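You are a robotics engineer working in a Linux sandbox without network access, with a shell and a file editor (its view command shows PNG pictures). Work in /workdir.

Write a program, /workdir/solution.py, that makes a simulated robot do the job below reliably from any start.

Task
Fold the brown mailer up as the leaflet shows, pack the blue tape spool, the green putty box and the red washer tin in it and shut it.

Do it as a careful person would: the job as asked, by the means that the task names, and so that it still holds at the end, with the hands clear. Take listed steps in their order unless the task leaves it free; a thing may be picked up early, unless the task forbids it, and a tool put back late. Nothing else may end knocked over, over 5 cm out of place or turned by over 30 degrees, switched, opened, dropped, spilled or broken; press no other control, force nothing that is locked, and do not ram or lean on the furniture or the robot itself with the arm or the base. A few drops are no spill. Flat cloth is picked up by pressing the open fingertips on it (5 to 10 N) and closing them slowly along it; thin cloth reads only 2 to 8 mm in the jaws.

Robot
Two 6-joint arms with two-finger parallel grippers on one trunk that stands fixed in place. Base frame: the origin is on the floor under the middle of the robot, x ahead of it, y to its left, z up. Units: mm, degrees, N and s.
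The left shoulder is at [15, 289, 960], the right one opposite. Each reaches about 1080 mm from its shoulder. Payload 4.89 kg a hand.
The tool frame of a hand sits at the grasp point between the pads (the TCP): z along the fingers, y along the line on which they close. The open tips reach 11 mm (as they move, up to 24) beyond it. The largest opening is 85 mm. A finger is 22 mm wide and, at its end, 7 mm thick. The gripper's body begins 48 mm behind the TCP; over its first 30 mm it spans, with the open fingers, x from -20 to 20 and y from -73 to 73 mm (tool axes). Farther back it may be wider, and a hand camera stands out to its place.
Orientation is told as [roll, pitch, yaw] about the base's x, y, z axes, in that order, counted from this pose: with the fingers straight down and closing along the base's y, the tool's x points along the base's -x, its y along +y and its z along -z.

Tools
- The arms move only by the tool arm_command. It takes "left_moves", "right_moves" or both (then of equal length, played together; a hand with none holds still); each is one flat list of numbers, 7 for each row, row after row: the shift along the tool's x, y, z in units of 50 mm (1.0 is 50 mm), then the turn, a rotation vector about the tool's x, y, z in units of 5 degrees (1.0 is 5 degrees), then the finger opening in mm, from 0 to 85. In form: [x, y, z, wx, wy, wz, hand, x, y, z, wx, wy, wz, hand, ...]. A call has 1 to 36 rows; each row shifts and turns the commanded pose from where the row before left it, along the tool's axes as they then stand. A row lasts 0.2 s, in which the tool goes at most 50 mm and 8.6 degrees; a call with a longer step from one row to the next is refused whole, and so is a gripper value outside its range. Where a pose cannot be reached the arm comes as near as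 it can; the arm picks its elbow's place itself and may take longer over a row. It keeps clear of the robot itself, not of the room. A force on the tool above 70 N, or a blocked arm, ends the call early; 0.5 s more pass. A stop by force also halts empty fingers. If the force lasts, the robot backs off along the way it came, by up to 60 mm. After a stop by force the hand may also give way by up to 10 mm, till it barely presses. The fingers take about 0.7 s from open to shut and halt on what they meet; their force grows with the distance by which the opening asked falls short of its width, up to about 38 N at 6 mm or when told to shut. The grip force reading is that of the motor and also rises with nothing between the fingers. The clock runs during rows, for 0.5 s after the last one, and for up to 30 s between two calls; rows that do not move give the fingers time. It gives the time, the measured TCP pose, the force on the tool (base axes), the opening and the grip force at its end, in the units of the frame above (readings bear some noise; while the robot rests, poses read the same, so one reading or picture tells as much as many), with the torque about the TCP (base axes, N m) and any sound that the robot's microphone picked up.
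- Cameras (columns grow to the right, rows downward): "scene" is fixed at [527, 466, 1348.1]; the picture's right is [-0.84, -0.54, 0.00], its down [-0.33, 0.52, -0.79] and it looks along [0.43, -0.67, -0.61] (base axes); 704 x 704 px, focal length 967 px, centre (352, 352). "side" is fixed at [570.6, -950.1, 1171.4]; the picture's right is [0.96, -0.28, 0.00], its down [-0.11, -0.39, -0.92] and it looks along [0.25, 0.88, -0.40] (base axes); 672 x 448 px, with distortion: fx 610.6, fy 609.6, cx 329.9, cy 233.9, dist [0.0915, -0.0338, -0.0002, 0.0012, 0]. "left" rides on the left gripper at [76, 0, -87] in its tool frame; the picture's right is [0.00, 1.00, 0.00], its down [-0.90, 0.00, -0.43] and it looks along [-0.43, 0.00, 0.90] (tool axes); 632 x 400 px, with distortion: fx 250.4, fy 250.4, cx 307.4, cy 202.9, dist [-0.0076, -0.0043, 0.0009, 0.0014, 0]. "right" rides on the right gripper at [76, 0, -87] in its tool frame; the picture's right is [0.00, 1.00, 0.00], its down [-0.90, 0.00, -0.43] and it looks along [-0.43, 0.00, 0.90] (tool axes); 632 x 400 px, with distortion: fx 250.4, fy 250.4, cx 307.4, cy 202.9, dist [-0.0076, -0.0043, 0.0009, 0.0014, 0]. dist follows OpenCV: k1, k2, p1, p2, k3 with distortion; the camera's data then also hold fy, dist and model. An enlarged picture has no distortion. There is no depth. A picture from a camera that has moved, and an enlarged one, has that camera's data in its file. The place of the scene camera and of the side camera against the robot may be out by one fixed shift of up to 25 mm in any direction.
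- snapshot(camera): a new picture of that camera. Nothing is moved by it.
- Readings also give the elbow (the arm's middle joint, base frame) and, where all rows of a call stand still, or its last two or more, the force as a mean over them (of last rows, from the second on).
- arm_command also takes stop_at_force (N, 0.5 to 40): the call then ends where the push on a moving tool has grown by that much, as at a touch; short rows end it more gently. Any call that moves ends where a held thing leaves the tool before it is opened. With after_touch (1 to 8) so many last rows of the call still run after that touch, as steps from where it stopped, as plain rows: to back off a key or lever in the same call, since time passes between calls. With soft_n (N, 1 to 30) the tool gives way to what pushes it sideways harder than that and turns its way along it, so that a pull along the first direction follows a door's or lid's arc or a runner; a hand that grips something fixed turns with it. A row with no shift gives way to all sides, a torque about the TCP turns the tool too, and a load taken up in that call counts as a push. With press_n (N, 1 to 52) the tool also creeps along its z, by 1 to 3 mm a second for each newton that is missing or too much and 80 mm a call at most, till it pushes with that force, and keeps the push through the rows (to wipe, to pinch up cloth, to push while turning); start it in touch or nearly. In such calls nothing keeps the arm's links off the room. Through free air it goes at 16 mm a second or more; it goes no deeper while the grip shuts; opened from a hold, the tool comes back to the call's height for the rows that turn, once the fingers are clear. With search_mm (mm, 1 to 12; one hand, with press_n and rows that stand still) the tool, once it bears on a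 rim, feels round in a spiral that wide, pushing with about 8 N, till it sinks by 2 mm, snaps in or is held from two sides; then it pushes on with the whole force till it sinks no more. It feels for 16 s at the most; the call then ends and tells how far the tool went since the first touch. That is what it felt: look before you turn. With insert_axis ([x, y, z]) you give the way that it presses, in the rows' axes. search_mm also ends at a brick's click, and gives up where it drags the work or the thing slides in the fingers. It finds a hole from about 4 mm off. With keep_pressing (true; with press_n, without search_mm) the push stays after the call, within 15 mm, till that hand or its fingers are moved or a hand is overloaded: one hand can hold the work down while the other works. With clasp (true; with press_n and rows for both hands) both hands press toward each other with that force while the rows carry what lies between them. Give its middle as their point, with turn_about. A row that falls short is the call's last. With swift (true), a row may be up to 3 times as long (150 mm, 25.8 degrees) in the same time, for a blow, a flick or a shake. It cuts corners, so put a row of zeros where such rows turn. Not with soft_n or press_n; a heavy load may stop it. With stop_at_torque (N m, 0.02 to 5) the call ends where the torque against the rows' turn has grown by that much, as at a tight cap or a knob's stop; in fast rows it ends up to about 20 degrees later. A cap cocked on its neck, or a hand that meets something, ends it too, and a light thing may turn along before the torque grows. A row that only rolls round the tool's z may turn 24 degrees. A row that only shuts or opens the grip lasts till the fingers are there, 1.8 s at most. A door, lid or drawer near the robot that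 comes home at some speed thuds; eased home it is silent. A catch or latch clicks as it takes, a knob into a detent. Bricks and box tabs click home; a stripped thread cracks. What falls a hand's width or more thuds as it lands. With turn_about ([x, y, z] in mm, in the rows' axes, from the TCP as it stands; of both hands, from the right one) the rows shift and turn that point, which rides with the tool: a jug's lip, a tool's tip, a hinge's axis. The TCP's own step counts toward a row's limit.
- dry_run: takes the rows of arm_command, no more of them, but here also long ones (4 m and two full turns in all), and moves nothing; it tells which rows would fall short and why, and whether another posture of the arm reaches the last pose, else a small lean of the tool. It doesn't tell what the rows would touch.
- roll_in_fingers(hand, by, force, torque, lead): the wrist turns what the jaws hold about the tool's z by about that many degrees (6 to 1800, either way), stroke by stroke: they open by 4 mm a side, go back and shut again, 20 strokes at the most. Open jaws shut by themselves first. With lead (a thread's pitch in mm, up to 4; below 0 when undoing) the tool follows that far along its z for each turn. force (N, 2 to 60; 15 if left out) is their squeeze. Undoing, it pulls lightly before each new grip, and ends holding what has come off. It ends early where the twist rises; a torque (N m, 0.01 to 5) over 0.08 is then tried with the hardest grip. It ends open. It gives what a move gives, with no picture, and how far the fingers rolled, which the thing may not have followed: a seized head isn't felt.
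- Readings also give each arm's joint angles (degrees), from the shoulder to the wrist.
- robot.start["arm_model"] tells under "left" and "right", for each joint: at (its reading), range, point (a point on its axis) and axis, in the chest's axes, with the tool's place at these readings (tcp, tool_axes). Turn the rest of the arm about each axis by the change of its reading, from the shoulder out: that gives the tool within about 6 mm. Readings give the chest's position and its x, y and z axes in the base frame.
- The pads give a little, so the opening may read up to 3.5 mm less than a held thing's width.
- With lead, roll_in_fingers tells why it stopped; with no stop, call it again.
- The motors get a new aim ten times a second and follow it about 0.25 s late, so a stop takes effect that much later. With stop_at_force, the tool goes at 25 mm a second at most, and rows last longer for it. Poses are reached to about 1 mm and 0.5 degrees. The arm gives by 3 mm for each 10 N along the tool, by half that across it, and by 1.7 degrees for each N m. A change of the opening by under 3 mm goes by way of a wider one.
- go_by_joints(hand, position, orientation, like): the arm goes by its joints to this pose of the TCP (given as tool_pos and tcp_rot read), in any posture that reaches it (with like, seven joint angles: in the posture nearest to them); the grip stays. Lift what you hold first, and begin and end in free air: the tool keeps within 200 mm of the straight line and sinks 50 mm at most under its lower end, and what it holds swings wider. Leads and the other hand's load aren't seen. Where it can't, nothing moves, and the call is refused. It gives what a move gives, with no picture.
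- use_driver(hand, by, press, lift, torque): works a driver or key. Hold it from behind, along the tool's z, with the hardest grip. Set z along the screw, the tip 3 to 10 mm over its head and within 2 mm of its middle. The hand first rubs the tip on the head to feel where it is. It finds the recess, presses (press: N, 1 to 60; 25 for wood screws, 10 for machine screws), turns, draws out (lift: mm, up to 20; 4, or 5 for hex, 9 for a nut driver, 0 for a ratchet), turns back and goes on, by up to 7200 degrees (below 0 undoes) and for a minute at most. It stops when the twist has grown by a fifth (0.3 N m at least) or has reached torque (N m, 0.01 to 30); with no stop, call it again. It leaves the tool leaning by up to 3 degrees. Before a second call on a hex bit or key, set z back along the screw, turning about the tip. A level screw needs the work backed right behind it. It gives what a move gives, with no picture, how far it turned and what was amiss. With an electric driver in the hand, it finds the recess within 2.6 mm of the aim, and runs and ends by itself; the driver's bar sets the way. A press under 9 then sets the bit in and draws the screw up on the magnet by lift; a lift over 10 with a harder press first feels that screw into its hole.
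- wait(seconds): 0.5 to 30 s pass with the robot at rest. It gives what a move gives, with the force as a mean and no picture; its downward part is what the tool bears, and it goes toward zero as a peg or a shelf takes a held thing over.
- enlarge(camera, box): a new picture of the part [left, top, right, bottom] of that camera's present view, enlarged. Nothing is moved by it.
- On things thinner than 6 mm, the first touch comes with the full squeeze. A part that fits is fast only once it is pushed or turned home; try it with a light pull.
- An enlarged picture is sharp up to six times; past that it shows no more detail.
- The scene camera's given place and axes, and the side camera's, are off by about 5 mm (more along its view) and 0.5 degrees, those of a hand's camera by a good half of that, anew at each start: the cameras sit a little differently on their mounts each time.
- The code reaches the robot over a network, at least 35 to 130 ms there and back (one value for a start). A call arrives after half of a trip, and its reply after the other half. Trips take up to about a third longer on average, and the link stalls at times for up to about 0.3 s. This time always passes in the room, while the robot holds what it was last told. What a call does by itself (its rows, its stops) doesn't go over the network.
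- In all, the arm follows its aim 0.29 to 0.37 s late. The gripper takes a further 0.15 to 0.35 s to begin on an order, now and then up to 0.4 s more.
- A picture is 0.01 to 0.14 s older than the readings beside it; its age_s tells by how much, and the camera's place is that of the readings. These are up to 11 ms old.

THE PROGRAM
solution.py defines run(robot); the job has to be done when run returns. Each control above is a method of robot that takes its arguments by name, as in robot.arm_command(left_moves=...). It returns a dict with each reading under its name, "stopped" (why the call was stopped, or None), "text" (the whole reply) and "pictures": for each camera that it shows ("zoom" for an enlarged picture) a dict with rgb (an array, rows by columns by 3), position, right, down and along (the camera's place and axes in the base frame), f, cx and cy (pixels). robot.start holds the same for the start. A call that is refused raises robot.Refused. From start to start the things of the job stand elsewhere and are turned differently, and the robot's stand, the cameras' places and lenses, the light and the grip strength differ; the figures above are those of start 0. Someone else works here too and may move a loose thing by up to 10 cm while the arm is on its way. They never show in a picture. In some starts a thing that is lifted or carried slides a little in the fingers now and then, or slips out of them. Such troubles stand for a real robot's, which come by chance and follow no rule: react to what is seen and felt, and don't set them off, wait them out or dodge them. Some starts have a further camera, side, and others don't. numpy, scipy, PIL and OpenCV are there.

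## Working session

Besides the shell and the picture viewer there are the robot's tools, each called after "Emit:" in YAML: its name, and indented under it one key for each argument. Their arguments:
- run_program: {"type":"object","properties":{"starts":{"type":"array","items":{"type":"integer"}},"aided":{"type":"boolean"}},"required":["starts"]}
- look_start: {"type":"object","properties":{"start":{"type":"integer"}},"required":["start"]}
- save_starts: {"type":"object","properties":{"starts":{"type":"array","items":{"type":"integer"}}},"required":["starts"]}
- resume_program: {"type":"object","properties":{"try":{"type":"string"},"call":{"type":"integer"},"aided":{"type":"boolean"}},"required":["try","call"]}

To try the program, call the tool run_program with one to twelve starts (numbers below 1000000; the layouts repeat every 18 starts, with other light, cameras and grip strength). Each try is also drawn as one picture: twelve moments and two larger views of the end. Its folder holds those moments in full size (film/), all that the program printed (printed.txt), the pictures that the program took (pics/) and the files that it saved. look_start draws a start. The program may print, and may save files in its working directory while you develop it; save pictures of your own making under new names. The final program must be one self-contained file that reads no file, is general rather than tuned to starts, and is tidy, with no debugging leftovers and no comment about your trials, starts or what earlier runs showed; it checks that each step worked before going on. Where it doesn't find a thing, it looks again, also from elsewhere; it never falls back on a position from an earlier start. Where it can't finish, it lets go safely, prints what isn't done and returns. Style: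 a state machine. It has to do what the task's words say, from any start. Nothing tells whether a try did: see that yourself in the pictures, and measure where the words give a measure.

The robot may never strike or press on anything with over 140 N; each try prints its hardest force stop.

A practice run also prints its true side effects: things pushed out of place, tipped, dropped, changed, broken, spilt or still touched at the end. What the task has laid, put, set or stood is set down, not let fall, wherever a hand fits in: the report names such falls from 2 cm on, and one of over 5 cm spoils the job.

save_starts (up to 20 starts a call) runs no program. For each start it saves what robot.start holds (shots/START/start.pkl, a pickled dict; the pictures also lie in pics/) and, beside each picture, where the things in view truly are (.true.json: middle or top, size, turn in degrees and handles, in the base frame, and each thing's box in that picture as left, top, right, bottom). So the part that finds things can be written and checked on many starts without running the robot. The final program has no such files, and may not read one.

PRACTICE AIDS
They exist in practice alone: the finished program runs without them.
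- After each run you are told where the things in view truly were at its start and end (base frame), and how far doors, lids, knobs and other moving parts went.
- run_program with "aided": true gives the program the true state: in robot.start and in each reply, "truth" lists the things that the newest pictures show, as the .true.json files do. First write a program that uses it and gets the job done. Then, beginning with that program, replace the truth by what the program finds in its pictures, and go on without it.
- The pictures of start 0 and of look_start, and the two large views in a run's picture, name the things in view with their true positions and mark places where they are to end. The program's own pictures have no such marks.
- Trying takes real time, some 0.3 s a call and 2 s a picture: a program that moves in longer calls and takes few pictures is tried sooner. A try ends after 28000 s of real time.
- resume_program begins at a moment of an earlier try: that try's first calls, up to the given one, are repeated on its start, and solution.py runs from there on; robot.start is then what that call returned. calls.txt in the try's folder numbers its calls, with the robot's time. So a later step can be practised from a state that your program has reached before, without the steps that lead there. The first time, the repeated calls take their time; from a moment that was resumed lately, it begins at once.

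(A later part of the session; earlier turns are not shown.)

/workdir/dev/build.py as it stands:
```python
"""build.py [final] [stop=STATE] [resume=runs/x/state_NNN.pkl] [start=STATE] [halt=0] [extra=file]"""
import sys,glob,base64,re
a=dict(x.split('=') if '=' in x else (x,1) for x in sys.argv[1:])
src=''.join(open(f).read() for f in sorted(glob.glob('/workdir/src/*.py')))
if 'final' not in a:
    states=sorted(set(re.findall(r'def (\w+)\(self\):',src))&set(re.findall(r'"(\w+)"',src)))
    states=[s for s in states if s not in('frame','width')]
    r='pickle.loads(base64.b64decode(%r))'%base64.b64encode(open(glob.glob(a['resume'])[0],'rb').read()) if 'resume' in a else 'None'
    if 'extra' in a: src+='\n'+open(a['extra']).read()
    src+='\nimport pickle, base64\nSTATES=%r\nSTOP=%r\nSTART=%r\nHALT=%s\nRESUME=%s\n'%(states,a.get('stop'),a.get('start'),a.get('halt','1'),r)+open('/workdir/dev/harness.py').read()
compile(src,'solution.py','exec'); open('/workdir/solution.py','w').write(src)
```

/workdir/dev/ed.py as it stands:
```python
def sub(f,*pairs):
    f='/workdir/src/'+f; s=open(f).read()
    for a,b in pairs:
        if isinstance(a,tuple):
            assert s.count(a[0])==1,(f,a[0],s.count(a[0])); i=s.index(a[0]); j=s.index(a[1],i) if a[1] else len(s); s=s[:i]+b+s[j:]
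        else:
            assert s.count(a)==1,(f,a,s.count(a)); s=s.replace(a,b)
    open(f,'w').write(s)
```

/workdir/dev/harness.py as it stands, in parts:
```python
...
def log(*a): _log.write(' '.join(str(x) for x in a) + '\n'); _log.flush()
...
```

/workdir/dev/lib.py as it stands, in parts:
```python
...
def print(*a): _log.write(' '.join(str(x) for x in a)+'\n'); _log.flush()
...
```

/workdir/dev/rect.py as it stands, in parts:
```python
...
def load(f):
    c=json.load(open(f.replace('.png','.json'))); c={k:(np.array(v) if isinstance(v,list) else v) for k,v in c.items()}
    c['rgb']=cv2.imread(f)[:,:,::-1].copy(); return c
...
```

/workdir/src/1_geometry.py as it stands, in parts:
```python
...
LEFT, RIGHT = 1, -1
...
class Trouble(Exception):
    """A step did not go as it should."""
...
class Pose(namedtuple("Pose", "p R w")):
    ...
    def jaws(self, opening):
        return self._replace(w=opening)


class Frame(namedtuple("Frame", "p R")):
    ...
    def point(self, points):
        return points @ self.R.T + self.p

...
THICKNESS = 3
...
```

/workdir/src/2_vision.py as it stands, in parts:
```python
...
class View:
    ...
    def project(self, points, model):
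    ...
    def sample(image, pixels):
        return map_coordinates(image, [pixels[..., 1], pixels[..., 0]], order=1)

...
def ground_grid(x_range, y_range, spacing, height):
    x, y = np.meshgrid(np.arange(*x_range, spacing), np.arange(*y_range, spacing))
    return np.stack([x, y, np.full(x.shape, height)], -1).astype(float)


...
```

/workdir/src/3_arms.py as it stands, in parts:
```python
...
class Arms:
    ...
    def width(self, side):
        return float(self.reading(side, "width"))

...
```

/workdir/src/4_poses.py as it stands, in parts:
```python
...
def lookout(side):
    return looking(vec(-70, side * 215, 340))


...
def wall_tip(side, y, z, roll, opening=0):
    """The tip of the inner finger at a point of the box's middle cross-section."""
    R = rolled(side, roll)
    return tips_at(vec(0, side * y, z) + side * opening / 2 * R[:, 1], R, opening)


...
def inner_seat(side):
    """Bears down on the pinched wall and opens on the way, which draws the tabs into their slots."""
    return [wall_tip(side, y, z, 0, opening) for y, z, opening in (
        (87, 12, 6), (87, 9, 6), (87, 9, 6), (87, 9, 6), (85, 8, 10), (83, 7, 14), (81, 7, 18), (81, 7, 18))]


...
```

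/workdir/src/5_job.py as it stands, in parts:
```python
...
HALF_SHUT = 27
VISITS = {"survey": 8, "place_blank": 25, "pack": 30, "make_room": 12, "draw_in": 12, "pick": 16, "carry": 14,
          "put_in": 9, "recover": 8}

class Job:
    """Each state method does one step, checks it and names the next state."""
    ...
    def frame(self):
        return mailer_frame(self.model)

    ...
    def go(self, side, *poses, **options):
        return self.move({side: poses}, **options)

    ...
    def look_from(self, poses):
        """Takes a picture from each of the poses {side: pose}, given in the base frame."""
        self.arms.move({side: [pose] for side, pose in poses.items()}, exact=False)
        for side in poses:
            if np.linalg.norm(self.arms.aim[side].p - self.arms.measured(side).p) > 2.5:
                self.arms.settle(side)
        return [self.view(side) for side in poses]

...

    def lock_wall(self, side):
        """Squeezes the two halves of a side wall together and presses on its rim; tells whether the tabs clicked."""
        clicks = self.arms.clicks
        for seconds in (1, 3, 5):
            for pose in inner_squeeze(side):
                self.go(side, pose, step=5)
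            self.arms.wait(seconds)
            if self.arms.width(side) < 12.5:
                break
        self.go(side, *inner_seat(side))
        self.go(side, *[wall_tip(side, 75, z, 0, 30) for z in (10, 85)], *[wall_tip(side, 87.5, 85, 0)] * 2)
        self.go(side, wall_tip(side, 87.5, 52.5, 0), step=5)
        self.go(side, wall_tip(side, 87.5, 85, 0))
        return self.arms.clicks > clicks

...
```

```bash
cd /workdir; cat > /tmp/e.py <<'E'
from ed import sub
sub('5_job.py',
('''    def lock_wall(self, side):
''','''    def wall_lies_open(self, side):
        """Whether the inner half of a side wall still reaches out over the table."""
        view, = self.look_from({side: self.frame * lookout(side)})
        patch = self.frame.point(ground_grid((-35, 35), (162, 176), 3, THICKNESS) * (1, side, 1))
        return view.sample(view.brown, view.project(patch, self.model)).mean() > 0.5

    def lock_wall(self, side):
'''),
('''                break
        self.go(side, *inner_seat(side))
''','''                break
        if self.arms.width(side) < 7.6:
            self.go(side, wall_tip(side, 87, 120, 0, 30))
            if self.wall_lies_open(side):
                self.model.update({(name, side): 0 for name in ("outer", "rim", "inner")})
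            raise Trouble("the side wall is not between the fingers")
        self.go(side, *inner_seat(side))
'''),
('''VISITS = {"survey": 8, "place_blank": 25, "pack": 30, "make_room": 12, "draw_in": 12, "pick": 16, "carry": 14,
          "put_in": 9, "recover": 8}''','''VISITS = {"survey": 8, "place_blank": 25, "left_wall": 4, "right_wall": 4, "pack": 30, "make_room": 9, "draw_in": 9,
          "pick": 16, "carry": 14, "put_in": 9, "recover": 10}'''),
)
E
cd dev; PYTHONPATH=.:$PYTHONPATH python3 /tmp/e.py; cd ..; awk 'length>120' src/*.py
cat > dev/x_slip.py <<'E'
# slack grip injected once in several steps
_done = Counter()
_go = Job.go; _mv = Job.move
import inspect as _ins
def _kind(): return int(round(JOB.robot.start['left_tool_pos'][0] * 10)) % 3
def move(self, ways, **o):
    names = [f.function for f in _ins.stack()[1:4]]
    n = max(map(len, ways.values()))
    def slack(side, w, frm=0, to=99): ways[side] = [p.jaws(w) if frm <= i < to else p for i, p in enumerate(ways[side])]; log('  INJECT', names)
    if 'raise_wall' in names and n == 4 and len(ways) == 1:
        side = next(iter(ways))
        if not _done[side]: _done[side] = 1; slack(side, 8 if side == RIGHT else 16, 1)
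    if 'front_wall' in names[:2] and n > 8 and _kind() == 0 and not _done['f']:
        _done['f'] = 1; slack(LEFT, 8, 5, 10)
    if 'slide_back' in names[:2] and _kind() == 1 and not _done['f']:
        _done['f'] = 1; slack(LEFT, 8); ways[LEFT] = [*ways[LEFT], *[ways[LEFT][-1].jaws(0)] * 3]
    if 'back_wall' in names[:1] and len(ways) == 1 and _kind() == 2 and not _done['f']:
        _done['f'] = 1; p = ways[LEFT][0]; ways[LEFT] = [p, *[p.jaws(8)] * 4, p, p, p]; log('  INJECT', names)
    return _mv(self, ways, **o)
Job.move = move
E
python3 dev/build.py halt=0 extra=dev/x_slip.py stop=pack; grep -n "left_tool_pos" runs/06[34]*/log.txt | head -2; python3 - <<'E'
import pickle,glob
for f in sorted(glob.glob('/workdir/shots/*/start.pkl'),key=lambda f:int(f.split('/')[3]))[:24]:
    s=pickle.load(open(f,'rb')); print(f.split('/')[3],int(round(s['left_tool_pos'][0]*10))%3,end='; ')
E
```

```text
0 1; 1 1; 2 1; 3 2; 4 0; 5 0; 6 0; 7 0; 8 2; 9 1; 10 1; 11 1; 12 0; 13 1; 14 0; 15 1; 16 1; 17 0; 
```

Emit:
run_program:
  starts: [220,1,3,4,8]
  aided: true

```text
start 220: the program ran to its end; ended at 459 s after 220 calls; force stops 0; side effects: none; picture: runs/065_start220/film.png
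truly, at the start (base frame, mm): brown mailer middle [705.0, -67.0, 721.0], turned -86.0 degrees; blue tape spool middle [995.0, 132.0, 728.0], turned -52.0 degrees; brown mailer inside top [709.0, -67.0, 723.0], turned -86.0 degrees; green putty box middle [914.0, -307.0, 729.0], turned 158.0 degrees; red washer tin middle [815.0, 152.0, 728.0], turned -103.0 degrees; brown mailer left inner wall middle [690.0, 119.0, 721.0], turned to 0.0 degrees (shut 90.0, open 0.0); brown mailer left wall top middle [693.0, 87.0, 721.0], turned to 0.0 degrees (shut 90.0, open 0.0); yellow screen middle [787.0, 405.0, 741.0], turned -90.0 degrees; brown mailer left outer wall middle [695.0, 55.0, 721.0], turned to -0.0 degrees (shut 90.0, open 0.0); brown mailer left front ear middle [615.0, 40.0, 721.0], turned to -0.0 degrees (shut 90.0, open 0.0); brown mailer left back ear middle [777.0, 52.0, 721.0], turned to 0.0 degrees (shut 90.0, open 0.0); yellow screen middle [845.0, 405.0, 741.0], turned -90.0 degrees; screen board middle [845.0, 405.0, 729.0], turned -90.0 degrees; brown mailer right inner wall middle [719.0, -253.0, 721.0], turned to 0.0 degrees (shut 90.0, open 0.0); red nozzle middle [730.0, 516.0, 731.0], turned -90.0 degrees; yellow screen middle [903.0, 405.0, 741.0], turned -90.0 degrees
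truly, at the end (base frame, mm): brown mailer middle [718.0, -169.0, 721.0], turned -88.0 degrees; blue tape spool middle [995.0, 132.0, 728.0], turned -52.0 degrees; brown mailer inside top [722.0, -169.0, 723.0], turned -88.0 degrees; green putty box middle [914.0, -307.0, 729.0], turned 158.0 degrees; red washer tin middle [815.0, 152.0, 728.0], turned -103.0 degrees; brown mailer left wall top middle [715.0, -79.0, 780.0], turned to 82.4 degrees (shut 90.0, open 0.0); brown mailer left lid wing middle [775.0, -63.0, 832.0], turned to 0.1 degrees (shut 90.0, open 0.0); brown mailer left inner wall middle [715.0, -82.0, 752.0], turned to 96.9 degrees (shut 90.0, open 0.0); brown mailer left outer wall middle [715.0, -75.0, 751.0], turned to 89.5 degrees (shut 90.0, open 0.0); brown mailer left front ear middle [681.0, -80.0, 752.0], turned to 89.4 degrees (shut 90.0, open 0.0); brown mailer left back ear middle [747.0, -77.0, 751.0], turned to 89.4 degrees (shut 90.0, open 0.0); brown mailer lid middle [778.0, -166.0, 832.0], turned to 0.6 degrees (shut 90.0, open 0.0); brown mailer tuck flap middle [783.0, -166.0, 909.0], turned to -0.0 degrees (shut 90.0, open 0.0); brown mailer front wall middle [661.0, -171.0, 750.0], turned to 83.1 degrees (shut 90.0, open 0.0); brown mailer back wall middle [774.0, -167.0, 751.0], turned to 86.4 degrees (shut 90.0, open 0.0); brown mailer right lid wing middle [782.0, -270.0, 832.0], turned to 0.9 degrees (shut 90.0, open 0.0)
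truly, parts that move: brown mailer left inner wall turns from 90 (shut) to 0 (open) degrees: 0 at the start, 0 to 109.2 on the way, 96.9 at the end; brown mailer left wall top turns from 90 (shut) to 0 (open) degrees: 0 at the start, -0.1 to 99.3 on the way, 82.4 at the end; brown mailer left outer wall turns from 90 (shut) to 0 (open) degrees: -0 at the start, -0 to 90.4 on the way, 89.5 at the end; brown mailer left front ear turns from 90 (shut) to 0 (open) degrees: -0 at the start, -0 to 153.2 on the way, 89.4 at the end; brown mailer left back ear turns from 90 (shut) to 0 (open) degrees: 0 at the start, -23.7 to 149 on the way, 89.4 at the end; brown mailer right inner wall turns from 90 (shut) to 0 (open) degrees: 0 at the start, -0.4 to 110.4 on the way, 98.2 at the end; brown mailer right wall top turns from 90 (shut) to 0 (open) degrees: 0 at the start, -0.3 to 89.1 on the way, 81 at the end; brown mailer right back ear turns from 90 (shut) to 0 (open) degrees: 0 at the start, -36.7 to 151.2 on the way, 89.4 at the end
left_wall: the side wall is not between the fingers
right_wall: the side wall is not between the fingers

start 1: the program ran to its end; ended at 436 s after 205 calls; force stops 0; side effects: none; picture: runs/065_start1/film.png
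truly, at the start (base frame, mm): brown mailer middle [715.0, -234.0, 721.0], turned -87.0 degrees; blue tape spool middle [997.0, -26.0, 728.0], turned 142.0 degrees; brown mailer inside top [719.0, -234.0, 723.0], turned -87.0 degrees; green putty box middle [947.0, -469.0, 729.0], turned -3.0 degrees; red washer tin middle [876.0, 116.0, 728.0], turned 68.0 degrees; brown mailer right front ear middle [639.0, -352.0, 721.0], turned to -0.0 degrees (shut 90.0, open 0.0); brown mailer front wall middle [633.0, -238.0, 721.0], turned to -0.0 degrees (shut 90.0, open 0.0); brown mailer left inner wall middle [707.0, -48.0, 721.0], turned to 0.0 degrees (shut 90.0, open 0.0); brown mailer right outer wall middle [721.0, -357.0, 721.0], turned to -0.0 degrees (shut 90.0, open 0.0); brown mailer left front ear middle [629.0, -125.0, 721.0], turned to -0.0 degrees (shut 90.0, open 0.0); brown mailer right wall top middle [722.0, -389.0, 721.0], turned to 0.0 degrees (shut 90.0, open 0.0); brown mailer left wall top middle [709.0, -80.0, 721.0], turned to 0.0 degrees (shut 90.0, open 0.0); brown mailer right inner wall middle [724.0, -421.0, 721.0], turned to 0.0 degrees (shut 90.0, open 0.0); brown mailer left outer wall middle [710.0, -112.0, 721.0], turned to -0.0 degrees (shut 90.0, open 0.0); yellow screen middle [787.0, 305.0, 741.0], turned -90.0 degrees; brown mailer right back ear middle [802.0, -344.0, 721.0], turned to 0.0 degrees (shut 90.0, open 0.0)
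truly, at the end (base frame, mm): brown mailer middle [722.0, -170.0, 721.0], turned -88.0 degrees; blue tape spool middle [997.0, -26.0, 728.0], turned 142.0 degrees; brown mailer inside top [726.0, -170.0, 723.0], turned -88.0 degrees; green putty box middle [947.0, -469.0, 729.0], turned -3.0 degrees; red washer tin middle [876.0, 116.0, 728.0], turned 68.0 degrees; brown mailer left wall top middle [718.0, -80.0, 780.0], turned to 86.2 degrees (shut 90.0, open 0.0); brown mailer left lid wing middle [773.0, -65.0, 833.0], turned to 0.1 degrees (shut 90.0, open 0.0); brown mailer left inner wall middle [719.0, -83.0, 751.0], turned to 93.7 degrees (shut 90.0, open 0.0); brown mailer left outer wall middle [718.0, -77.0, 751.0], turned to 89.5 degrees (shut 90.0, open 0.0); brown mailer left front ear middle [685.0, -81.0, 752.0], turned to 89.4 degrees (shut 90.0, open 0.0); brown mailer left back ear middle [749.0, -79.0, 749.0], turned to 89.5 degrees (shut 90.0, open 0.0); brown mailer lid middle [777.0, -168.0, 832.0], turned to 0.2 degrees (shut 90.0, open 0.0); brown mailer tuck flap middle [778.0, -168.0, 910.0], turned to -0.0 degrees (shut 90.0, open 0.0); brown mailer front wall middle [665.0, -172.0, 750.0], turned to 83.6 degrees (shut 90.0, open 0.0); brown mailer back wall middle [776.0, -168.0, 751.0], turned to 89.1 degrees (shut 90.0, open 0.0); brown mailer right lid wing middle [781.0, -271.0, 833.0], turned to 1.0 degrees (shut 90.0, open 0.0)
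truly, parts that move: brown mailer right front ear turns from 90 (shut) to 0 (open) degrees: -0 at the start, -0 to 154.8 on the way, 89.5 at the end; brown mailer front wall turns from 90 (shut) to 0 (open) degrees: -0 at the start, -0 to 89.3 on the way, 83.6 at the end; brown mailer left inner wall turns from 90 (shut) to 0 (open) degrees: 0 at the start, 0 to 109.3 on the way, 93.7 at the end; brown mailer right outer wall turns from 90 (shut) to 0 (open) degrees: -0 at the start, -0 to 90.4 on the way, 89.5 at the end; brown mailer left front ear turns from 90 (shut) to 0 (open) degrees: -0 at the start, -0 to 155.9 on the way, 89.4 at the end; brown mailer right wall top turns from 90 (shut) to 0 (open) degrees: 0 at the start, -0.3 to 90.2 on the way, 83.8 at the end; brown mailer left wall top turns from 90 (shut) to 0 (open) degrees: 0 at the start, -0.1 to 99.6 on the way, 86.2 at the end; brown mailer right inner wall turns from 90 (shut) to 0 (open) degrees: 0 at the start, -0.4 to 109.8 on the way, 95.5 at the end
left_wall: the side wall is not between the fingers
right_wall: the side wall is not between the fingers

start 3: the program ran to its end; ended at 435 s after 208 calls; force stops 0; side effects: none; picture: runs/065_start3/film.png
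truly, at the start (base frame, mm): brown mailer middle [719.0, -122.0, 721.0], turned -103.0 degrees; blue tape spool middle [941.0, 37.0, 728.0], turned 142.0 degrees; brown mailer inside top [723.0, -123.0, 723.0], turned -103.0 degrees; green putty box middle [966.0, -466.0, 729.0], turned 42.0 degrees; red washer tin middle [1007.0, -96.0, 728.0], turned -174.0 degrees; brown mailer left front ear middle [666.0, 8.0, 721.0], turned to -0.0 degrees (shut 90.0, open 0.0); brown mailer right inner wall middle [676.0, -303.0, 721.0], turned to 0.0 degrees (shut 90.0, open 0.0); brown mailer right wall top middle [683.0, -272.0, 721.0], turned to 0.0 degrees (shut 90.0, open 0.0); brown mailer left inner wall middle [763.0, 60.0, 721.0], turned to 0.0 degrees (shut 90.0, open 0.0); brown mailer left wall top middle [755.0, 29.0, 721.0], turned to 0.0 degrees (shut 90.0, open 0.0); brown mailer left outer wall middle [748.0, -3.0, 721.0], turned to -0.0 degrees (shut 90.0, open 0.0); brown mailer right front ear middle [613.0, -213.0, 721.0], turned to -0.0 degrees (shut 90.0, open 0.0); brown mailer right outer wall middle [691.0, -241.0, 721.0], turned to -0.0 degrees (shut 90.0, open 0.0); brown mailer front wall middle [639.0, -103.0, 721.0], turned to -0.0 degrees (shut 90.0, open 0.0); brown mailer right back ear middle [772.0, -251.0, 721.0], turned to 0.0 degrees (shut 90.0, open 0.0); brown mailer left back ear middle [825.0, -30.0, 721.0], turned to 0.0 degrees (shut 90.0, open 0.0)
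truly, at the end (base frame, mm): brown mailer middle [725.0, -164.0, 721.0], turned -87.0 degrees; blue tape spool middle [941.0, 37.0, 728.0], turned 142.0 degrees; brown mailer inside top [729.0, -164.0, 723.0], turned -87.0 degrees; green putty box middle [966.0, -466.0, 729.0], turned 42.0 degrees; red washer tin middle [1007.0, -96.0, 728.0], turned -174.0 degrees; brown mailer left wall top middle [720.0, -74.0, 780.0], turned to 84.6 degrees (shut 90.0, open 0.0); brown mailer left lid wing middle [778.0, -58.0, 832.0], turned to 0.9 degrees (shut 90.0, open 0.0); brown mailer left inner wall middle [720.0, -78.0, 752.0], turned to 95.3 degrees (shut 90.0, open 0.0); brown mailer left outer wall middle [720.0, -71.0, 751.0], turned to 89.5 degrees (shut 90.0, open 0.0); brown mailer left front ear middle [686.0, -76.0, 752.0], turned to 89.4 degrees (shut 90.0, open 0.0); brown mailer left back ear middle [752.0, -73.0, 750.0], turned to 89.4 degrees (shut 90.0, open 0.0); brown mailer lid middle [785.0, -161.0, 832.0], turned to 0.5 degrees (shut 90.0, open 0.0); brown mailer tuck flap middle [789.0, -161.0, 909.0], turned to -0.0 degrees (shut 90.0, open 0.0); brown mailer back wall middle [781.0, -161.0, 751.0], turned to 86.7 degrees (shut 90.0, open 0.0); brown mailer front wall middle [668.0, -168.0, 750.0], turned to 83.4 degrees (shut 90.0, open 0.0); brown mailer right lid wing middle [791.0, -264.0, 832.0], turned to 1.1 degrees (shut 90.0, open 0.0)
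truly, parts that move: brown mailer left front ear turns from 90 (shut) to 0 (open) degrees: -0 at the start, -0 to 151.2 on the way, 89.4 at the end; brown mailer right inner wall turns from 90 (shut) to 0 (open) degrees: 0 at the start, -0.3 to 109.5 on the way, 94.6 at the end; brown mailer right wall top turns from 90 (shut) to 0 (open) degrees: 0 at the start, -0.2 to 89.6 on the way, 84.7 at the end; brown mailer left inner wall turns from 90 (shut) to 0 (open) degrees: 0 at the start, 0 to 109.3 on the way, 95.3 at the end; brown mailer left wall top turns from 90 (shut) to 0 (open) degrees: 0 at the start, -0.2 to 99.4 on the way, 84.6 at the end; brown mailer left outer wall turns from 90 (shut) to 0 (open) degrees: -0 at the start, -0 to 90.4 on the way, 89.5 at the end; brown mailer right front ear turns from 90 (shut) to 0 (open) degrees: -0 at the start, -0 to 150 on the way, 89.4 at the end; brown mailer right outer wall turns from 90 (shut) to 0 (open) degrees: -0 at the start, -0 to 90.4 on the way, 89.5 at the end
left_wall: the side wall is not between the fingers
right_wall: the side wall is not between the fingers

start 4: the program ran to its end; ended at 438 s after 206 calls; force stops 0; side effects: none; picture: runs/065_start4/film.png
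truly, at the start (base frame, mm): brown mailer middle [705.0, -67.0, 721.0], turned -86.0 degrees; blue tape spool middle [995.0, 132.0, 728.0], turned -52.0 degrees; brown mailer inside top [709.0, -67.0, 723.0], turned -86.0 degrees; green putty box middle [914.0, -307.0, 729.0], turned 158.0 degrees; red washer tin middle [815.0, 152.0, 728.0], turned -103.0 degrees; brown mailer left inner wall middle [690.0, 119.0, 721.0], turned to 0.0 degrees (shut 90.0, open 0.0); brown mailer left wall top middle [693.0, 87.0, 721.0], turned to 0.0 degrees (shut 90.0, open 0.0); brown mailer right front ear middle [632.0, -187.0, 721.0], turned to -0.0 degrees (shut 90.0, open 0.0); brown mailer left outer wall middle [695.0, 55.0, 721.0], turned to -0.0 degrees (shut 90.0, open 0.0); brown mailer left front ear middle [615.0, 40.0, 721.0], turned to -0.0 degrees (shut 90.0, open 0.0); yellow screen middle [787.0, 405.0, 741.0], turned -90.0 degrees; brown mailer right inner wall middle [719.0, -253.0, 721.0], turned to 0.0 degrees (shut 90.0, open 0.0); brown mailer right wall top middle [717.0, -222.0, 721.0], turned to 0.0 degrees (shut 90.0, open 0.0); brown mailer right outer wall middle [714.0, -189.0, 721.0], turned to -0.0 degrees (shut 90.0, open 0.0); brown mailer left back ear middle [777.0, 52.0, 721.0], turned to 0.0 degrees (shut 90.0, open 0.0); yellow screen middle [845.0, 405.0, 741.0], turned -90.0 degrees
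truly, at the end (base frame, mm): brown mailer middle [719.0, -164.0, 721.0], turned -87.0 degrees; blue tape spool middle [995.0, 132.0, 728.0], turned -52.0 degrees; brown mailer inside top [723.0, -164.0, 723.0], turned -87.0 degrees; green putty box middle [914.0, -307.0, 729.0], turned 158.0 degrees; red washer tin middle [815.0, 152.0, 728.0], turned -103.0 degrees; brown mailer left wall top middle [715.0, -74.0, 780.0], turned to 85.6 degrees (shut 90.0, open 0.0); brown mailer left lid wing middle [773.0, -58.0, 832.0], turned to 0.1 degrees (shut 90.0, open 0.0); brown mailer left inner wall middle [715.0, -77.0, 752.0], turned to 94.8 degrees (shut 90.0, open 0.0); brown mailer left outer wall middle [715.0, -71.0, 751.0], turned to 89.5 degrees (shut 90.0, open 0.0); brown mailer left front ear middle [681.0, -76.0, 752.0], turned to 89.4 degrees (shut 90.0, open 0.0); brown mailer left back ear middle [747.0, -73.0, 750.0], turned to 89.5 degrees (shut 90.0, open 0.0); brown mailer lid middle [778.0, -161.0, 832.0], turned to 0.8 degrees (shut 90.0, open 0.0); brown mailer tuck flap middle [781.0, -161.0, 910.0], turned to -0.0 degrees (shut 90.0, open 0.0); brown mailer front wall middle [662.0, -167.0, 750.0], turned to 83.5 degrees (shut 90.0, open 0.0); brown mailer back wall middle [774.0, -162.0, 751.0], turned to 87.1 degrees (shut 90.0, open 0.0); brown mailer right lid wing middle [782.0, -265.0, 832.0], turned to 1.0 degrees (shut 90.0, open 0.0)
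truly, parts that move: brown mailer left inner wall turns from 90 (shut) to 0 (open) degrees: 0 at the start, 0 to 109.8 on the way, 94.8 at the end; brown mailer left wall top turns from 90 (shut) to 0 (open) degrees: 0 at the start, -0.1 to 99.5 on the way, 85.6 at the end; brown mailer right front ear turns from 90 (shut) to 0 (open) degrees: -0 at the start, -0 to 154.5 on the way, 89.5 at the end; brown mailer left outer wall turns from 90 (shut) to 0 (open) degrees: -0 at the start, -0 to 90.4 on the way, 89.5 at the end; brown mailer left front ear turns from 90 (shut) to 0 (open) degrees: -0 at the start, -0 to 150.8 on the way, 89.4 at the end; brown mailer right inner wall turns from 90 (shut) to 0 (open) degrees: 0 at the start, -0.4 to 108.8 on the way, 97.4 at the end; brown mailer right wall top turns from 90 (shut) to 0 (open) degrees: 0 at the start, -0.3 to 90.4 on the way, 81.8 at the end; brown mailer right outer wall turns from 90 (shut) to 0 (open) degrees: -0 at the start, -0 to 90.3 on the way, 89.5 at the end
left_wall: the side wall is not between the fingers
right_wall: the side wall is not between the fingers

start 8: the program ran to its end; ended at 461 s after 224 calls; force stops 0; side effects: none; picture: runs/065_start8/film.png
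truly, at the start (base frame, mm): brown mailer middle [718.0, -131.0, 721.0], turned -71.0 degrees; blue tape spool middle [885.0, 96.0, 728.0], turned 58.0 degrees; brown mailer inside top [722.0, -130.0, 723.0], turned -71.0 degrees; green putty box middle [876.0, -330.0, 729.0], turned -165.0 degrees; red washer tin middle [900.0, 181.0, 728.0], turned 166.0 degrees; brown mailer right front ear middle [678.0, -265.0, 721.0], turned to -0.0 degrees (shut 90.0, open 0.0); brown mailer right inner wall middle [778.0, -308.0, 721.0], turned to 0.0 degrees (shut 90.0, open 0.0); brown mailer right wall top middle [768.0, -277.0, 721.0], turned to 0.0 degrees (shut 90.0, open 0.0); brown mailer right outer wall middle [758.0, -247.0, 721.0], turned to -0.0 degrees (shut 90.0, open 0.0); brown mailer front wall middle [640.0, -158.0, 721.0], turned to 0.0 degrees (shut 90.0, open 0.0); brown mailer right back ear middle [832.0, -212.0, 721.0], turned to 0.0 degrees (shut 90.0, open 0.0); brown mailer left inner wall middle [658.0, 46.0, 721.0], turned to 0.0 degrees (shut 90.0, open 0.0); brown mailer left wall top middle [668.0, 16.0, 721.0], turned to 0.0 degrees (shut 90.0, open 0.0); brown mailer left front ear middle [604.0, -50.0, 721.0], turned to -0.0 degrees (shut 90.0, open 0.0); brown mailer left outer wall middle [679.0, -15.0, 721.0], turned to -0.0 degrees (shut 90.0, open 0.0); brown mailer back wall middle [797.0, -104.0, 721.0], turned to -0.0 degrees (shut 90.0, open 0.0)
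truly, at the end (base frame, mm): brown mailer middle [713.0, -175.0, 721.0], turned -86.0 degrees; blue tape spool middle [885.0, 96.0, 728.0], turned 58.0 degrees; brown mailer inside top [717.0, -174.0, 723.0], turned -86.0 degrees; green putty box middle [876.0, -330.0, 729.0], turned -165.0 degrees; red washer tin middle [900.0, 181.0, 728.0], turned 166.0 degrees; brown mailer left wall top middle [707.0, -84.0, 780.0], turned to 82.2 degrees (shut 90.0, open 0.0); brown mailer left lid wing middle [765.0, -68.0, 832.0], turned to 0.7 degrees (shut 90.0, open 0.0); brown mailer left inner wall middle [707.0, -88.0, 752.0], turned to 97.0 degrees (shut 90.0, open 0.0); brown mailer left outer wall middle [707.0, -81.0, 751.0], turned to 89.5 degrees (shut 90.0, open 0.0); brown mailer left front ear middle [673.0, -87.0, 752.0], turned to 89.4 degrees (shut 90.0, open 0.0); brown mailer left back ear middle [738.0, -82.0, 750.0], turned to 89.4 degrees (shut 90.0, open 0.0); brown mailer lid middle [772.0, -171.0, 832.0], turned to 0.7 degrees (shut 90.0, open 0.0); brown mailer tuck flap middle [775.0, -170.0, 909.0], turned to -0.0 degrees (shut 90.0, open 0.0); brown mailer back wall middle [768.0, -171.0, 751.0], turned to 87.0 degrees (shut 90.0, open 0.0); brown mailer front wall middle [655.0, -178.0, 750.0], turned to 83.2 degrees (shut 90.0, open 0.0); brown mailer right lid wing middle [778.0, -274.0, 832.0], turned to 1.1 degrees (shut 90.0, open 0.0)
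truly, parts that move: brown mailer right front ear turns from 90 (shut) to 0 (open) degrees: -0 at the start, -0 to 152.6 on the way, 89.4 at the end; brown mailer right inner wall turns from 90 (shut) to 0 (open) degrees: 0 at the start, -0.4 to 104 on the way, 95.4 at the end; brown mailer right wall top turns from 90 (shut) to 0 (open) degrees: 0 at the start, -0.3 to 89.3 on the way, 83.9 at the end; brown mailer right outer wall turns from 90 (shut) to 0 (open) degrees: -0 at the start, -0 to 90.3 on the way, 89.5 at the end; brown mailer front wall turns from 90 (shut) to 0 (open) degrees: 0 at the start, -0.4 to 89.4 on the way, 83.2 at the end; brown mailer right back ear turns from 90 (shut) to 0 (open) degrees: 0 at the start, -41.2 to 150 on the way, 89.4 at the end; brown mailer left inner wall turns from 90 (shut) to 0 (open) degrees: 0 at the start, 0 to 109.3 on the way, 97 at the end; brown mailer left wall top turns from 90 (shut) to 0 (open) degrees: 0 at the start, -0.2 to 99.4 on the way, 82.2 at the end
left_wall: the side wall is not between the fingers
right_wall: the side wall is not between the fingers
```

```bash
cd /workdir; grep -c INJECT runs/065*/log.txt; python3 dev/build.py final; cp solution.py dev/final_066.py; grep -nE "pickle|open\(|truth|INJECT" solution.py
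```

```text
runs/065_start1/log.txt:3
runs/065_start220/log.txt:3
runs/065_start3/log.txt:3
runs/065_start4/log.txt:3
runs/065_start8/log.txt:3
1029:    def wall_lies_open(self, side):
1046:            if self.wall_lies_open(side):
```

Emit:
run_program:
  starts: [302,303,304,305,306,307,308,309,310,311,312,313]

```text
start 302: the program ran to its end; ended at 753 s after 396 calls; force stops 0; side effects: none; picture: runs/066_start302/film.png
truly, at the start (base frame, mm): brown mailer middle [746.0, -256.0, 721.0], turned 18.0 degrees; blue tape spool middle [777.0, 155.0, 728.0], turned 142.0 degrees; brown mailer inside top [745.0, -252.0, 723.0], turned 18.0 degrees; green putty box middle [847.0, -404.0, 729.0], turned 173.0 degrees; red washer tin middle [927.0, 39.0, 728.0], turned -141.0 degrees; brown mailer left inner wall middle [569.0, -313.0, 721.0], turned to -0.0 degrees (shut 90.0, open 0.0); brown mailer left wall top middle [599.0, -304.0, 721.0], turned to -0.0 degrees (shut 90.0, open 0.0); brown mailer left outer wall middle [630.0, -294.0, 721.0], turned to -0.0 degrees (shut 90.0, open 0.0); brown mailer left back ear middle [613.0, -213.0, 721.0], turned to 0.0 degrees (shut 90.0, open 0.0); brown mailer left front ear middle [663.0, -369.0, 721.0], turned to -0.0 degrees (shut 90.0, open 0.0); brown mailer tuck flap middle [672.0, -26.0, 721.0], turned to -0.0 degrees (shut 90.0, open 0.0); brown mailer left lid wing middle [597.0, -131.0, 721.0], turned to 0.0 degrees (shut 90.0, open 0.0); brown mailer back wall middle [721.0, -177.0, 721.0], turned to -0.0 degrees (shut 90.0, open 0.0); brown mailer lid middle [696.0, -100.0, 721.0], turned to -0.0 degrees (shut 90.0, open 0.0); brown mailer front wall middle [772.0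, -335.0, 721.0], turned to 0.0 degrees (shut 90.0, open 0.0); yellow screen middle [737.0, 355.0, 741.0], turned -90.0 degrees
truly, at the end (base frame, mm): brown mailer middle [678.0, -170.0, 721.0], turned -90.0 degrees; blue tape spool middle [702.0, -131.0, 731.0], turned 165.0 degrees; brown mailer inside top [682.0, -170.0, 723.0], turned -90.0 degrees; green putty box middle [685.0, -226.0, 732.0], turned -170.0 degrees; red washer tin middle [659.0, -172.0, 731.0], turned -117.0 degrees; brown mailer left wall top middle [678.0, -80.0, 780.0], turned to 82.1 degrees (shut 90.0, open 0.0); brown mailer right wall top middle [679.0, -261.0, 779.0], turned to 92.9 degrees (shut 90.0, open 0.0); brown mailer right outer wall middle [679.0, -264.0, 751.0], turned to 89.5 degrees (shut 90.0, open 0.0); brown mailer left outer wall middle [678.0, -77.0, 751.0], turned to 89.6 degrees (shut 90.0, open 0.0); brown mailer left lid wing middle [678.0, -89.0, 757.0], turned to 90.5 degrees (shut 90.0, open 0.0); brown mailer right lid wing middle [679.0, -252.0, 757.0], turned to 92.1 degrees (shut 90.0, open 0.0); brown mailer right front ear middle [646.0, -261.0, 751.0], turned to 89.4 degrees (shut 90.0, open 0.0); brown mailer left front ear middle [644.0, -81.0, 751.0], turned to 89.5 degrees (shut 90.0, open 0.0); brown mailer left inner wall middle [678.0, -84.0, 752.0], turned to 97.1 degrees (shut 90.0, open 0.0); brown mailer right inner wall middle [679.0, -257.0, 751.0], turned to 86.4 degrees (shut 90.0, open 0.0); brown mailer right back ear middle [708.0, -260.0, 749.0], turned to 89.5 degrees (shut 90.0, open 0.0)
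truly, parts that move: brown mailer left inner wall turns from 90 (shut) to 0 (open) degrees: -0 at the start, -0 to 109.7 on the way, 97.1 at the end; brown mailer left wall top turns from 90 (shut) to 0 (open) degrees: -0 at the start, -0.2 to 99.4 on the way, 82.1 at the end; brown mailer left outer wall turns from 90 (shut) to 0 (open) degrees: -0 at the start, -0 to 90.4 on the way, 89.6 at the end; brown mailer left back ear turns from 90 (shut) to 0 (open) degrees: 0 at the start, -23 to 146.9 on the way, 89.5 at the end; brown mailer left front ear turns from 90 (shut) to 0 (open) degrees: -0 at the start, -0 to 155.3 on the way, 89.5 at the end; brown mailer tuck flap turns from 90 (shut) to 0 (open) degrees: -0 at the start, -0.5 to 117.8 on the way, 89 at the end; brown mailer left lid wing turns from 90 (shut) to 0 (open) degrees: 0 at the start, 0 to 153.5 on the way, 90.5 at the end; brown mailer back wall turns from 90 (shut) to 0 (open) degrees: -0 at the start, -0.2 to 150.6 on the way, 91.3 at the end
The mailer is folded, packed and shut.

start 303: the program ran to its end; ended at 692 s after 382 calls; force stops 0; side effects: none; picture: runs/066_start303/film.png
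truly, at the start (base frame, mm): brown mailer middle [754.0, -179.0, 721.0], turned -80.0 degrees; blue tape spool middle [725.0, 163.0, 728.0], turned 71.0 degrees; brown mailer inside top [757.0, -178.0, 723.0], turned -80.0 degrees; green putty box middle [976.0, -333.0, 729.0], turned -50.0 degrees; red washer tin middle [1024.0, 135.0, 728.0], turned -70.0 degrees; brown mailer left inner wall middle [721.0, 5.0, 721.0], turned to 0.0 degrees (shut 90.0, open 0.0); brown mailer left wall top middle [726.0, -26.0, 721.0], turned to 0.0 degrees (shut 90.0, open 0.0); brown mailer right front ear middle [693.0, -305.0, 721.0], turned to -0.0 degrees (shut 90.0, open 0.0); yellow screen middle [787.0, 405.0, 741.0], turned -90.0 degrees; brown mailer right inner wall middle [787.0, -362.0, 721.0], turned to 0.0 degrees (shut 90.0, open 0.0); brown mailer right wall top middle [781.0, -331.0, 721.0], turned to 0.0 degrees (shut 90.0, open 0.0); brown mailer left outer wall middle [732.0, -58.0, 721.0], turned to -0.0 degrees (shut 90.0, open 0.0); brown mailer right outer wall middle [775.0, -299.0, 721.0], turned to -0.0 degrees (shut 90.0, open 0.0); brown mailer left front ear middle [653.0, -81.0, 721.0], turned to -0.0 degrees (shut 90.0, open 0.0); yellow screen middle [845.0, 405.0, 741.0], turned -90.0 degrees; brown mailer left back ear middle [814.0, -52.0, 721.0], turned to 0.0 degrees (shut 90.0, open 0.0)
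truly, at the end (base frame, mm): brown mailer middle [687.0, -163.0, 721.0], turned -90.0 degrees; blue tape spool middle [712.0, -122.0, 731.0], turned 93.0 degrees; brown mailer inside top [691.0, -163.0, 723.0], turned -90.0 degrees; green putty box middle [694.0, -192.0, 732.0], turned 0.0 degrees; red washer tin middle [698.0, -185.0, 749.0], turned -20.0 degrees; brown mailer right wall top middle [688.0, -253.0, 780.0], turned to 81.6 degrees (shut 90.0, open 0.0); brown mailer left wall top middle [687.0, -73.0, 780.0], turned to 89.9 degrees (shut 90.0, open 0.0); brown mailer right outer wall middle [688.0, -256.0, 751.0], turned to 89.6 degrees (shut 90.0, open 0.0); brown mailer right lid wing middle [688.0, -244.0, 756.0], turned to 92.5 degrees (shut 90.0, open 0.0); brown mailer right front ear middle [654.0, -253.0, 752.0], turned to 89.5 degrees (shut 90.0, open 0.0); brown mailer right inner wall middle [688.0, -249.0, 752.0], turned to 97.6 degrees (shut 90.0, open 0.0); brown mailer left outer wall middle [687.0, -69.0, 751.0], turned to 89.5 degrees (shut 90.0, open 0.0); brown mailer left lid wing middle [688.0, -80.0, 756.0], turned to 88.9 degrees (shut 90.0, open 0.0); brown mailer left front ear middle [654.0, -73.0, 752.0], turned to 89.4 degrees (shut 90.0, open 0.0); brown mailer left inner wall middle [687.0, -76.0, 751.0], turned to 89.4 degrees (shut 90.0, open 0.0); brown mailer right back ear middle [717.0, -253.0, 749.0], turned to 89.5 degrees (shut 90.0, open 0.0)
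truly, parts that move: brown mailer left inner wall turns from 90 (shut) to 0 (open) degrees: 0 at the start, 0 to 98.9 on the way, 89.4 at the end; brown mailer left wall top turns from 90 (shut) to 0 (open) degrees: 0 at the start, -0.2 to 99.3 on the way, 89.9 at the end; brown mailer right front ear turns from 90 (shut) to 0 (open) degrees: -0 at the start, -0 to 154.3 on the way, 89.5 at the end; brown mailer right inner wall turns from 90 (shut) to 0 (open) degrees: 0 at the start, 0 to 109.6 on the way, 97.6 at the end; brown mailer right wall top turns from 90 (shut) to 0 (open) degrees: 0 at the start, -0.3 to 98.6 on the way, 81.6 at the end; brown mailer left outer wall turns from 90 (shut) to 0 (open) degrees: -0 at the start, -0 to 90.4 on the way, 89.5 at the end; brown mailer right outer wall turns from 90 (shut) to 0 (open) degrees: -0 at the start, -0 to 90.4 on the way, 89.6 at the end; brown mailer left front ear turns from 90 (shut) to 0 (open) degrees: -0 at the start, -0 to 154.3 on the way, 89.4 at the end
pick: a pose is out of reach
The mailer is folded, packed and shut.

start 304: the program ran to its end; ended at 640 s after 350 calls; force stops 0; side effects: none; picture: runs/066_start304/film.png
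truly, at the start (base frame, mm): brown mailer middle [755.0, -101.0, 721.0], turned -92.0 degrees; blue tape spool middle [899.0, 216.0, 728.0], turned -74.0 degrees; brown mailer inside top [759.0, -101.0, 723.0], turned -92.0 degrees; green putty box middle [960.0, -400.0, 729.0], turned 77.0 degrees; red washer tin middle [1042.0, 50.0, 728.0], turned -102.0 degrees; brown mailer right front ear middle [670.0, -212.0, 721.0], turned to -0.0 degrees (shut 90.0, open 0.0); brown mailer right wall top middle [751.0, -255.0, 721.0], turned to 0.0 degrees (shut 90.0, open 0.0); brown mailer right inner wall middle [750.0, -287.0, 721.0], turned to 0.0 degrees (shut 90.0, open 0.0); brown mailer right outer wall middle [752.0, -223.0, 721.0], turned to -0.0 degrees (shut 90.0, open 0.0); brown mailer front wall middle [672.0, -98.0, 721.0], turned to -0.0 degrees (shut 90.0, open 0.0); brown mailer left inner wall middle [761.0, 86.0, 721.0], turned to 0.0 degrees (shut 90.0, open 0.0); yellow screen middle [837.0, 355.0, 741.0], turned -90.0 degrees; brown mailer left wall top middle [760.0, 54.0, 721.0], turned to 0.0 degrees (shut 90.0, open 0.0); brown mailer left front ear middle [677.0, 15.0, 721.0], turned to -0.0 degrees (shut 90.0, open 0.0); brown mailer right back ear middle [833.0, -216.0, 721.0], turned to 0.0 degrees (shut 90.0, open 0.0); brown mailer left outer wall middle [759.0, 22.0, 721.0], turned to -0.0 degrees (shut 90.0, open 0.0)
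truly, at the end (base frame, mm): brown mailer middle [749.0, -162.0, 721.0], turned -89.0 degrees; blue tape spool middle [774.0, -120.0, 731.0], turned -69.0 degrees; brown mailer inside top [753.0, -162.0, 723.0], turned -89.0 degrees; green putty box middle [754.0, -220.0, 732.0], turned 2.0 degrees; red washer tin middle [729.0, -164.0, 731.0], turned -81.0 degrees; brown mailer left wall top middle [748.0, -72.0, 780.0], turned to 86.6 degrees (shut 90.0, open 0.0); brown mailer right wall top middle [750.0, -252.0, 780.0], turned to 84.3 degrees (shut 90.0, open 0.0); brown mailer left outer wall middle [748.0, -69.0, 751.0], turned to 89.5 degrees (shut 90.0, open 0.0); brown mailer left lid wing middle [748.0, -81.0, 757.0], turned to 92.1 degrees (shut 90.0, open 0.0); brown mailer right outer wall middle [750.0, -256.0, 751.0], turned to 89.5 degrees (shut 90.0, open 0.0); brown mailer left front ear middle [714.0, -72.0, 752.0], turned to 89.4 degrees (shut 90.0, open 0.0); brown mailer right lid wing middle [750.0, -244.0, 757.0], turned to 88.9 degrees (shut 90.0, open 0.0); brown mailer right front ear middle [716.0, -253.0, 752.0], turned to 89.4 degrees (shut 90.0, open 0.0); brown mailer left inner wall middle [748.0, -76.0, 751.0], turned to 92.7 degrees (shut 90.0, open 0.0); brown mailer right inner wall middle [750.0, -248.0, 752.0], turned to 94.9 degrees (shut 90.0, open 0.0); brown mailer left back ear middle [777.0, -72.0, 749.0], turned to 89.5 degrees (shut 90.0, open 0.0)
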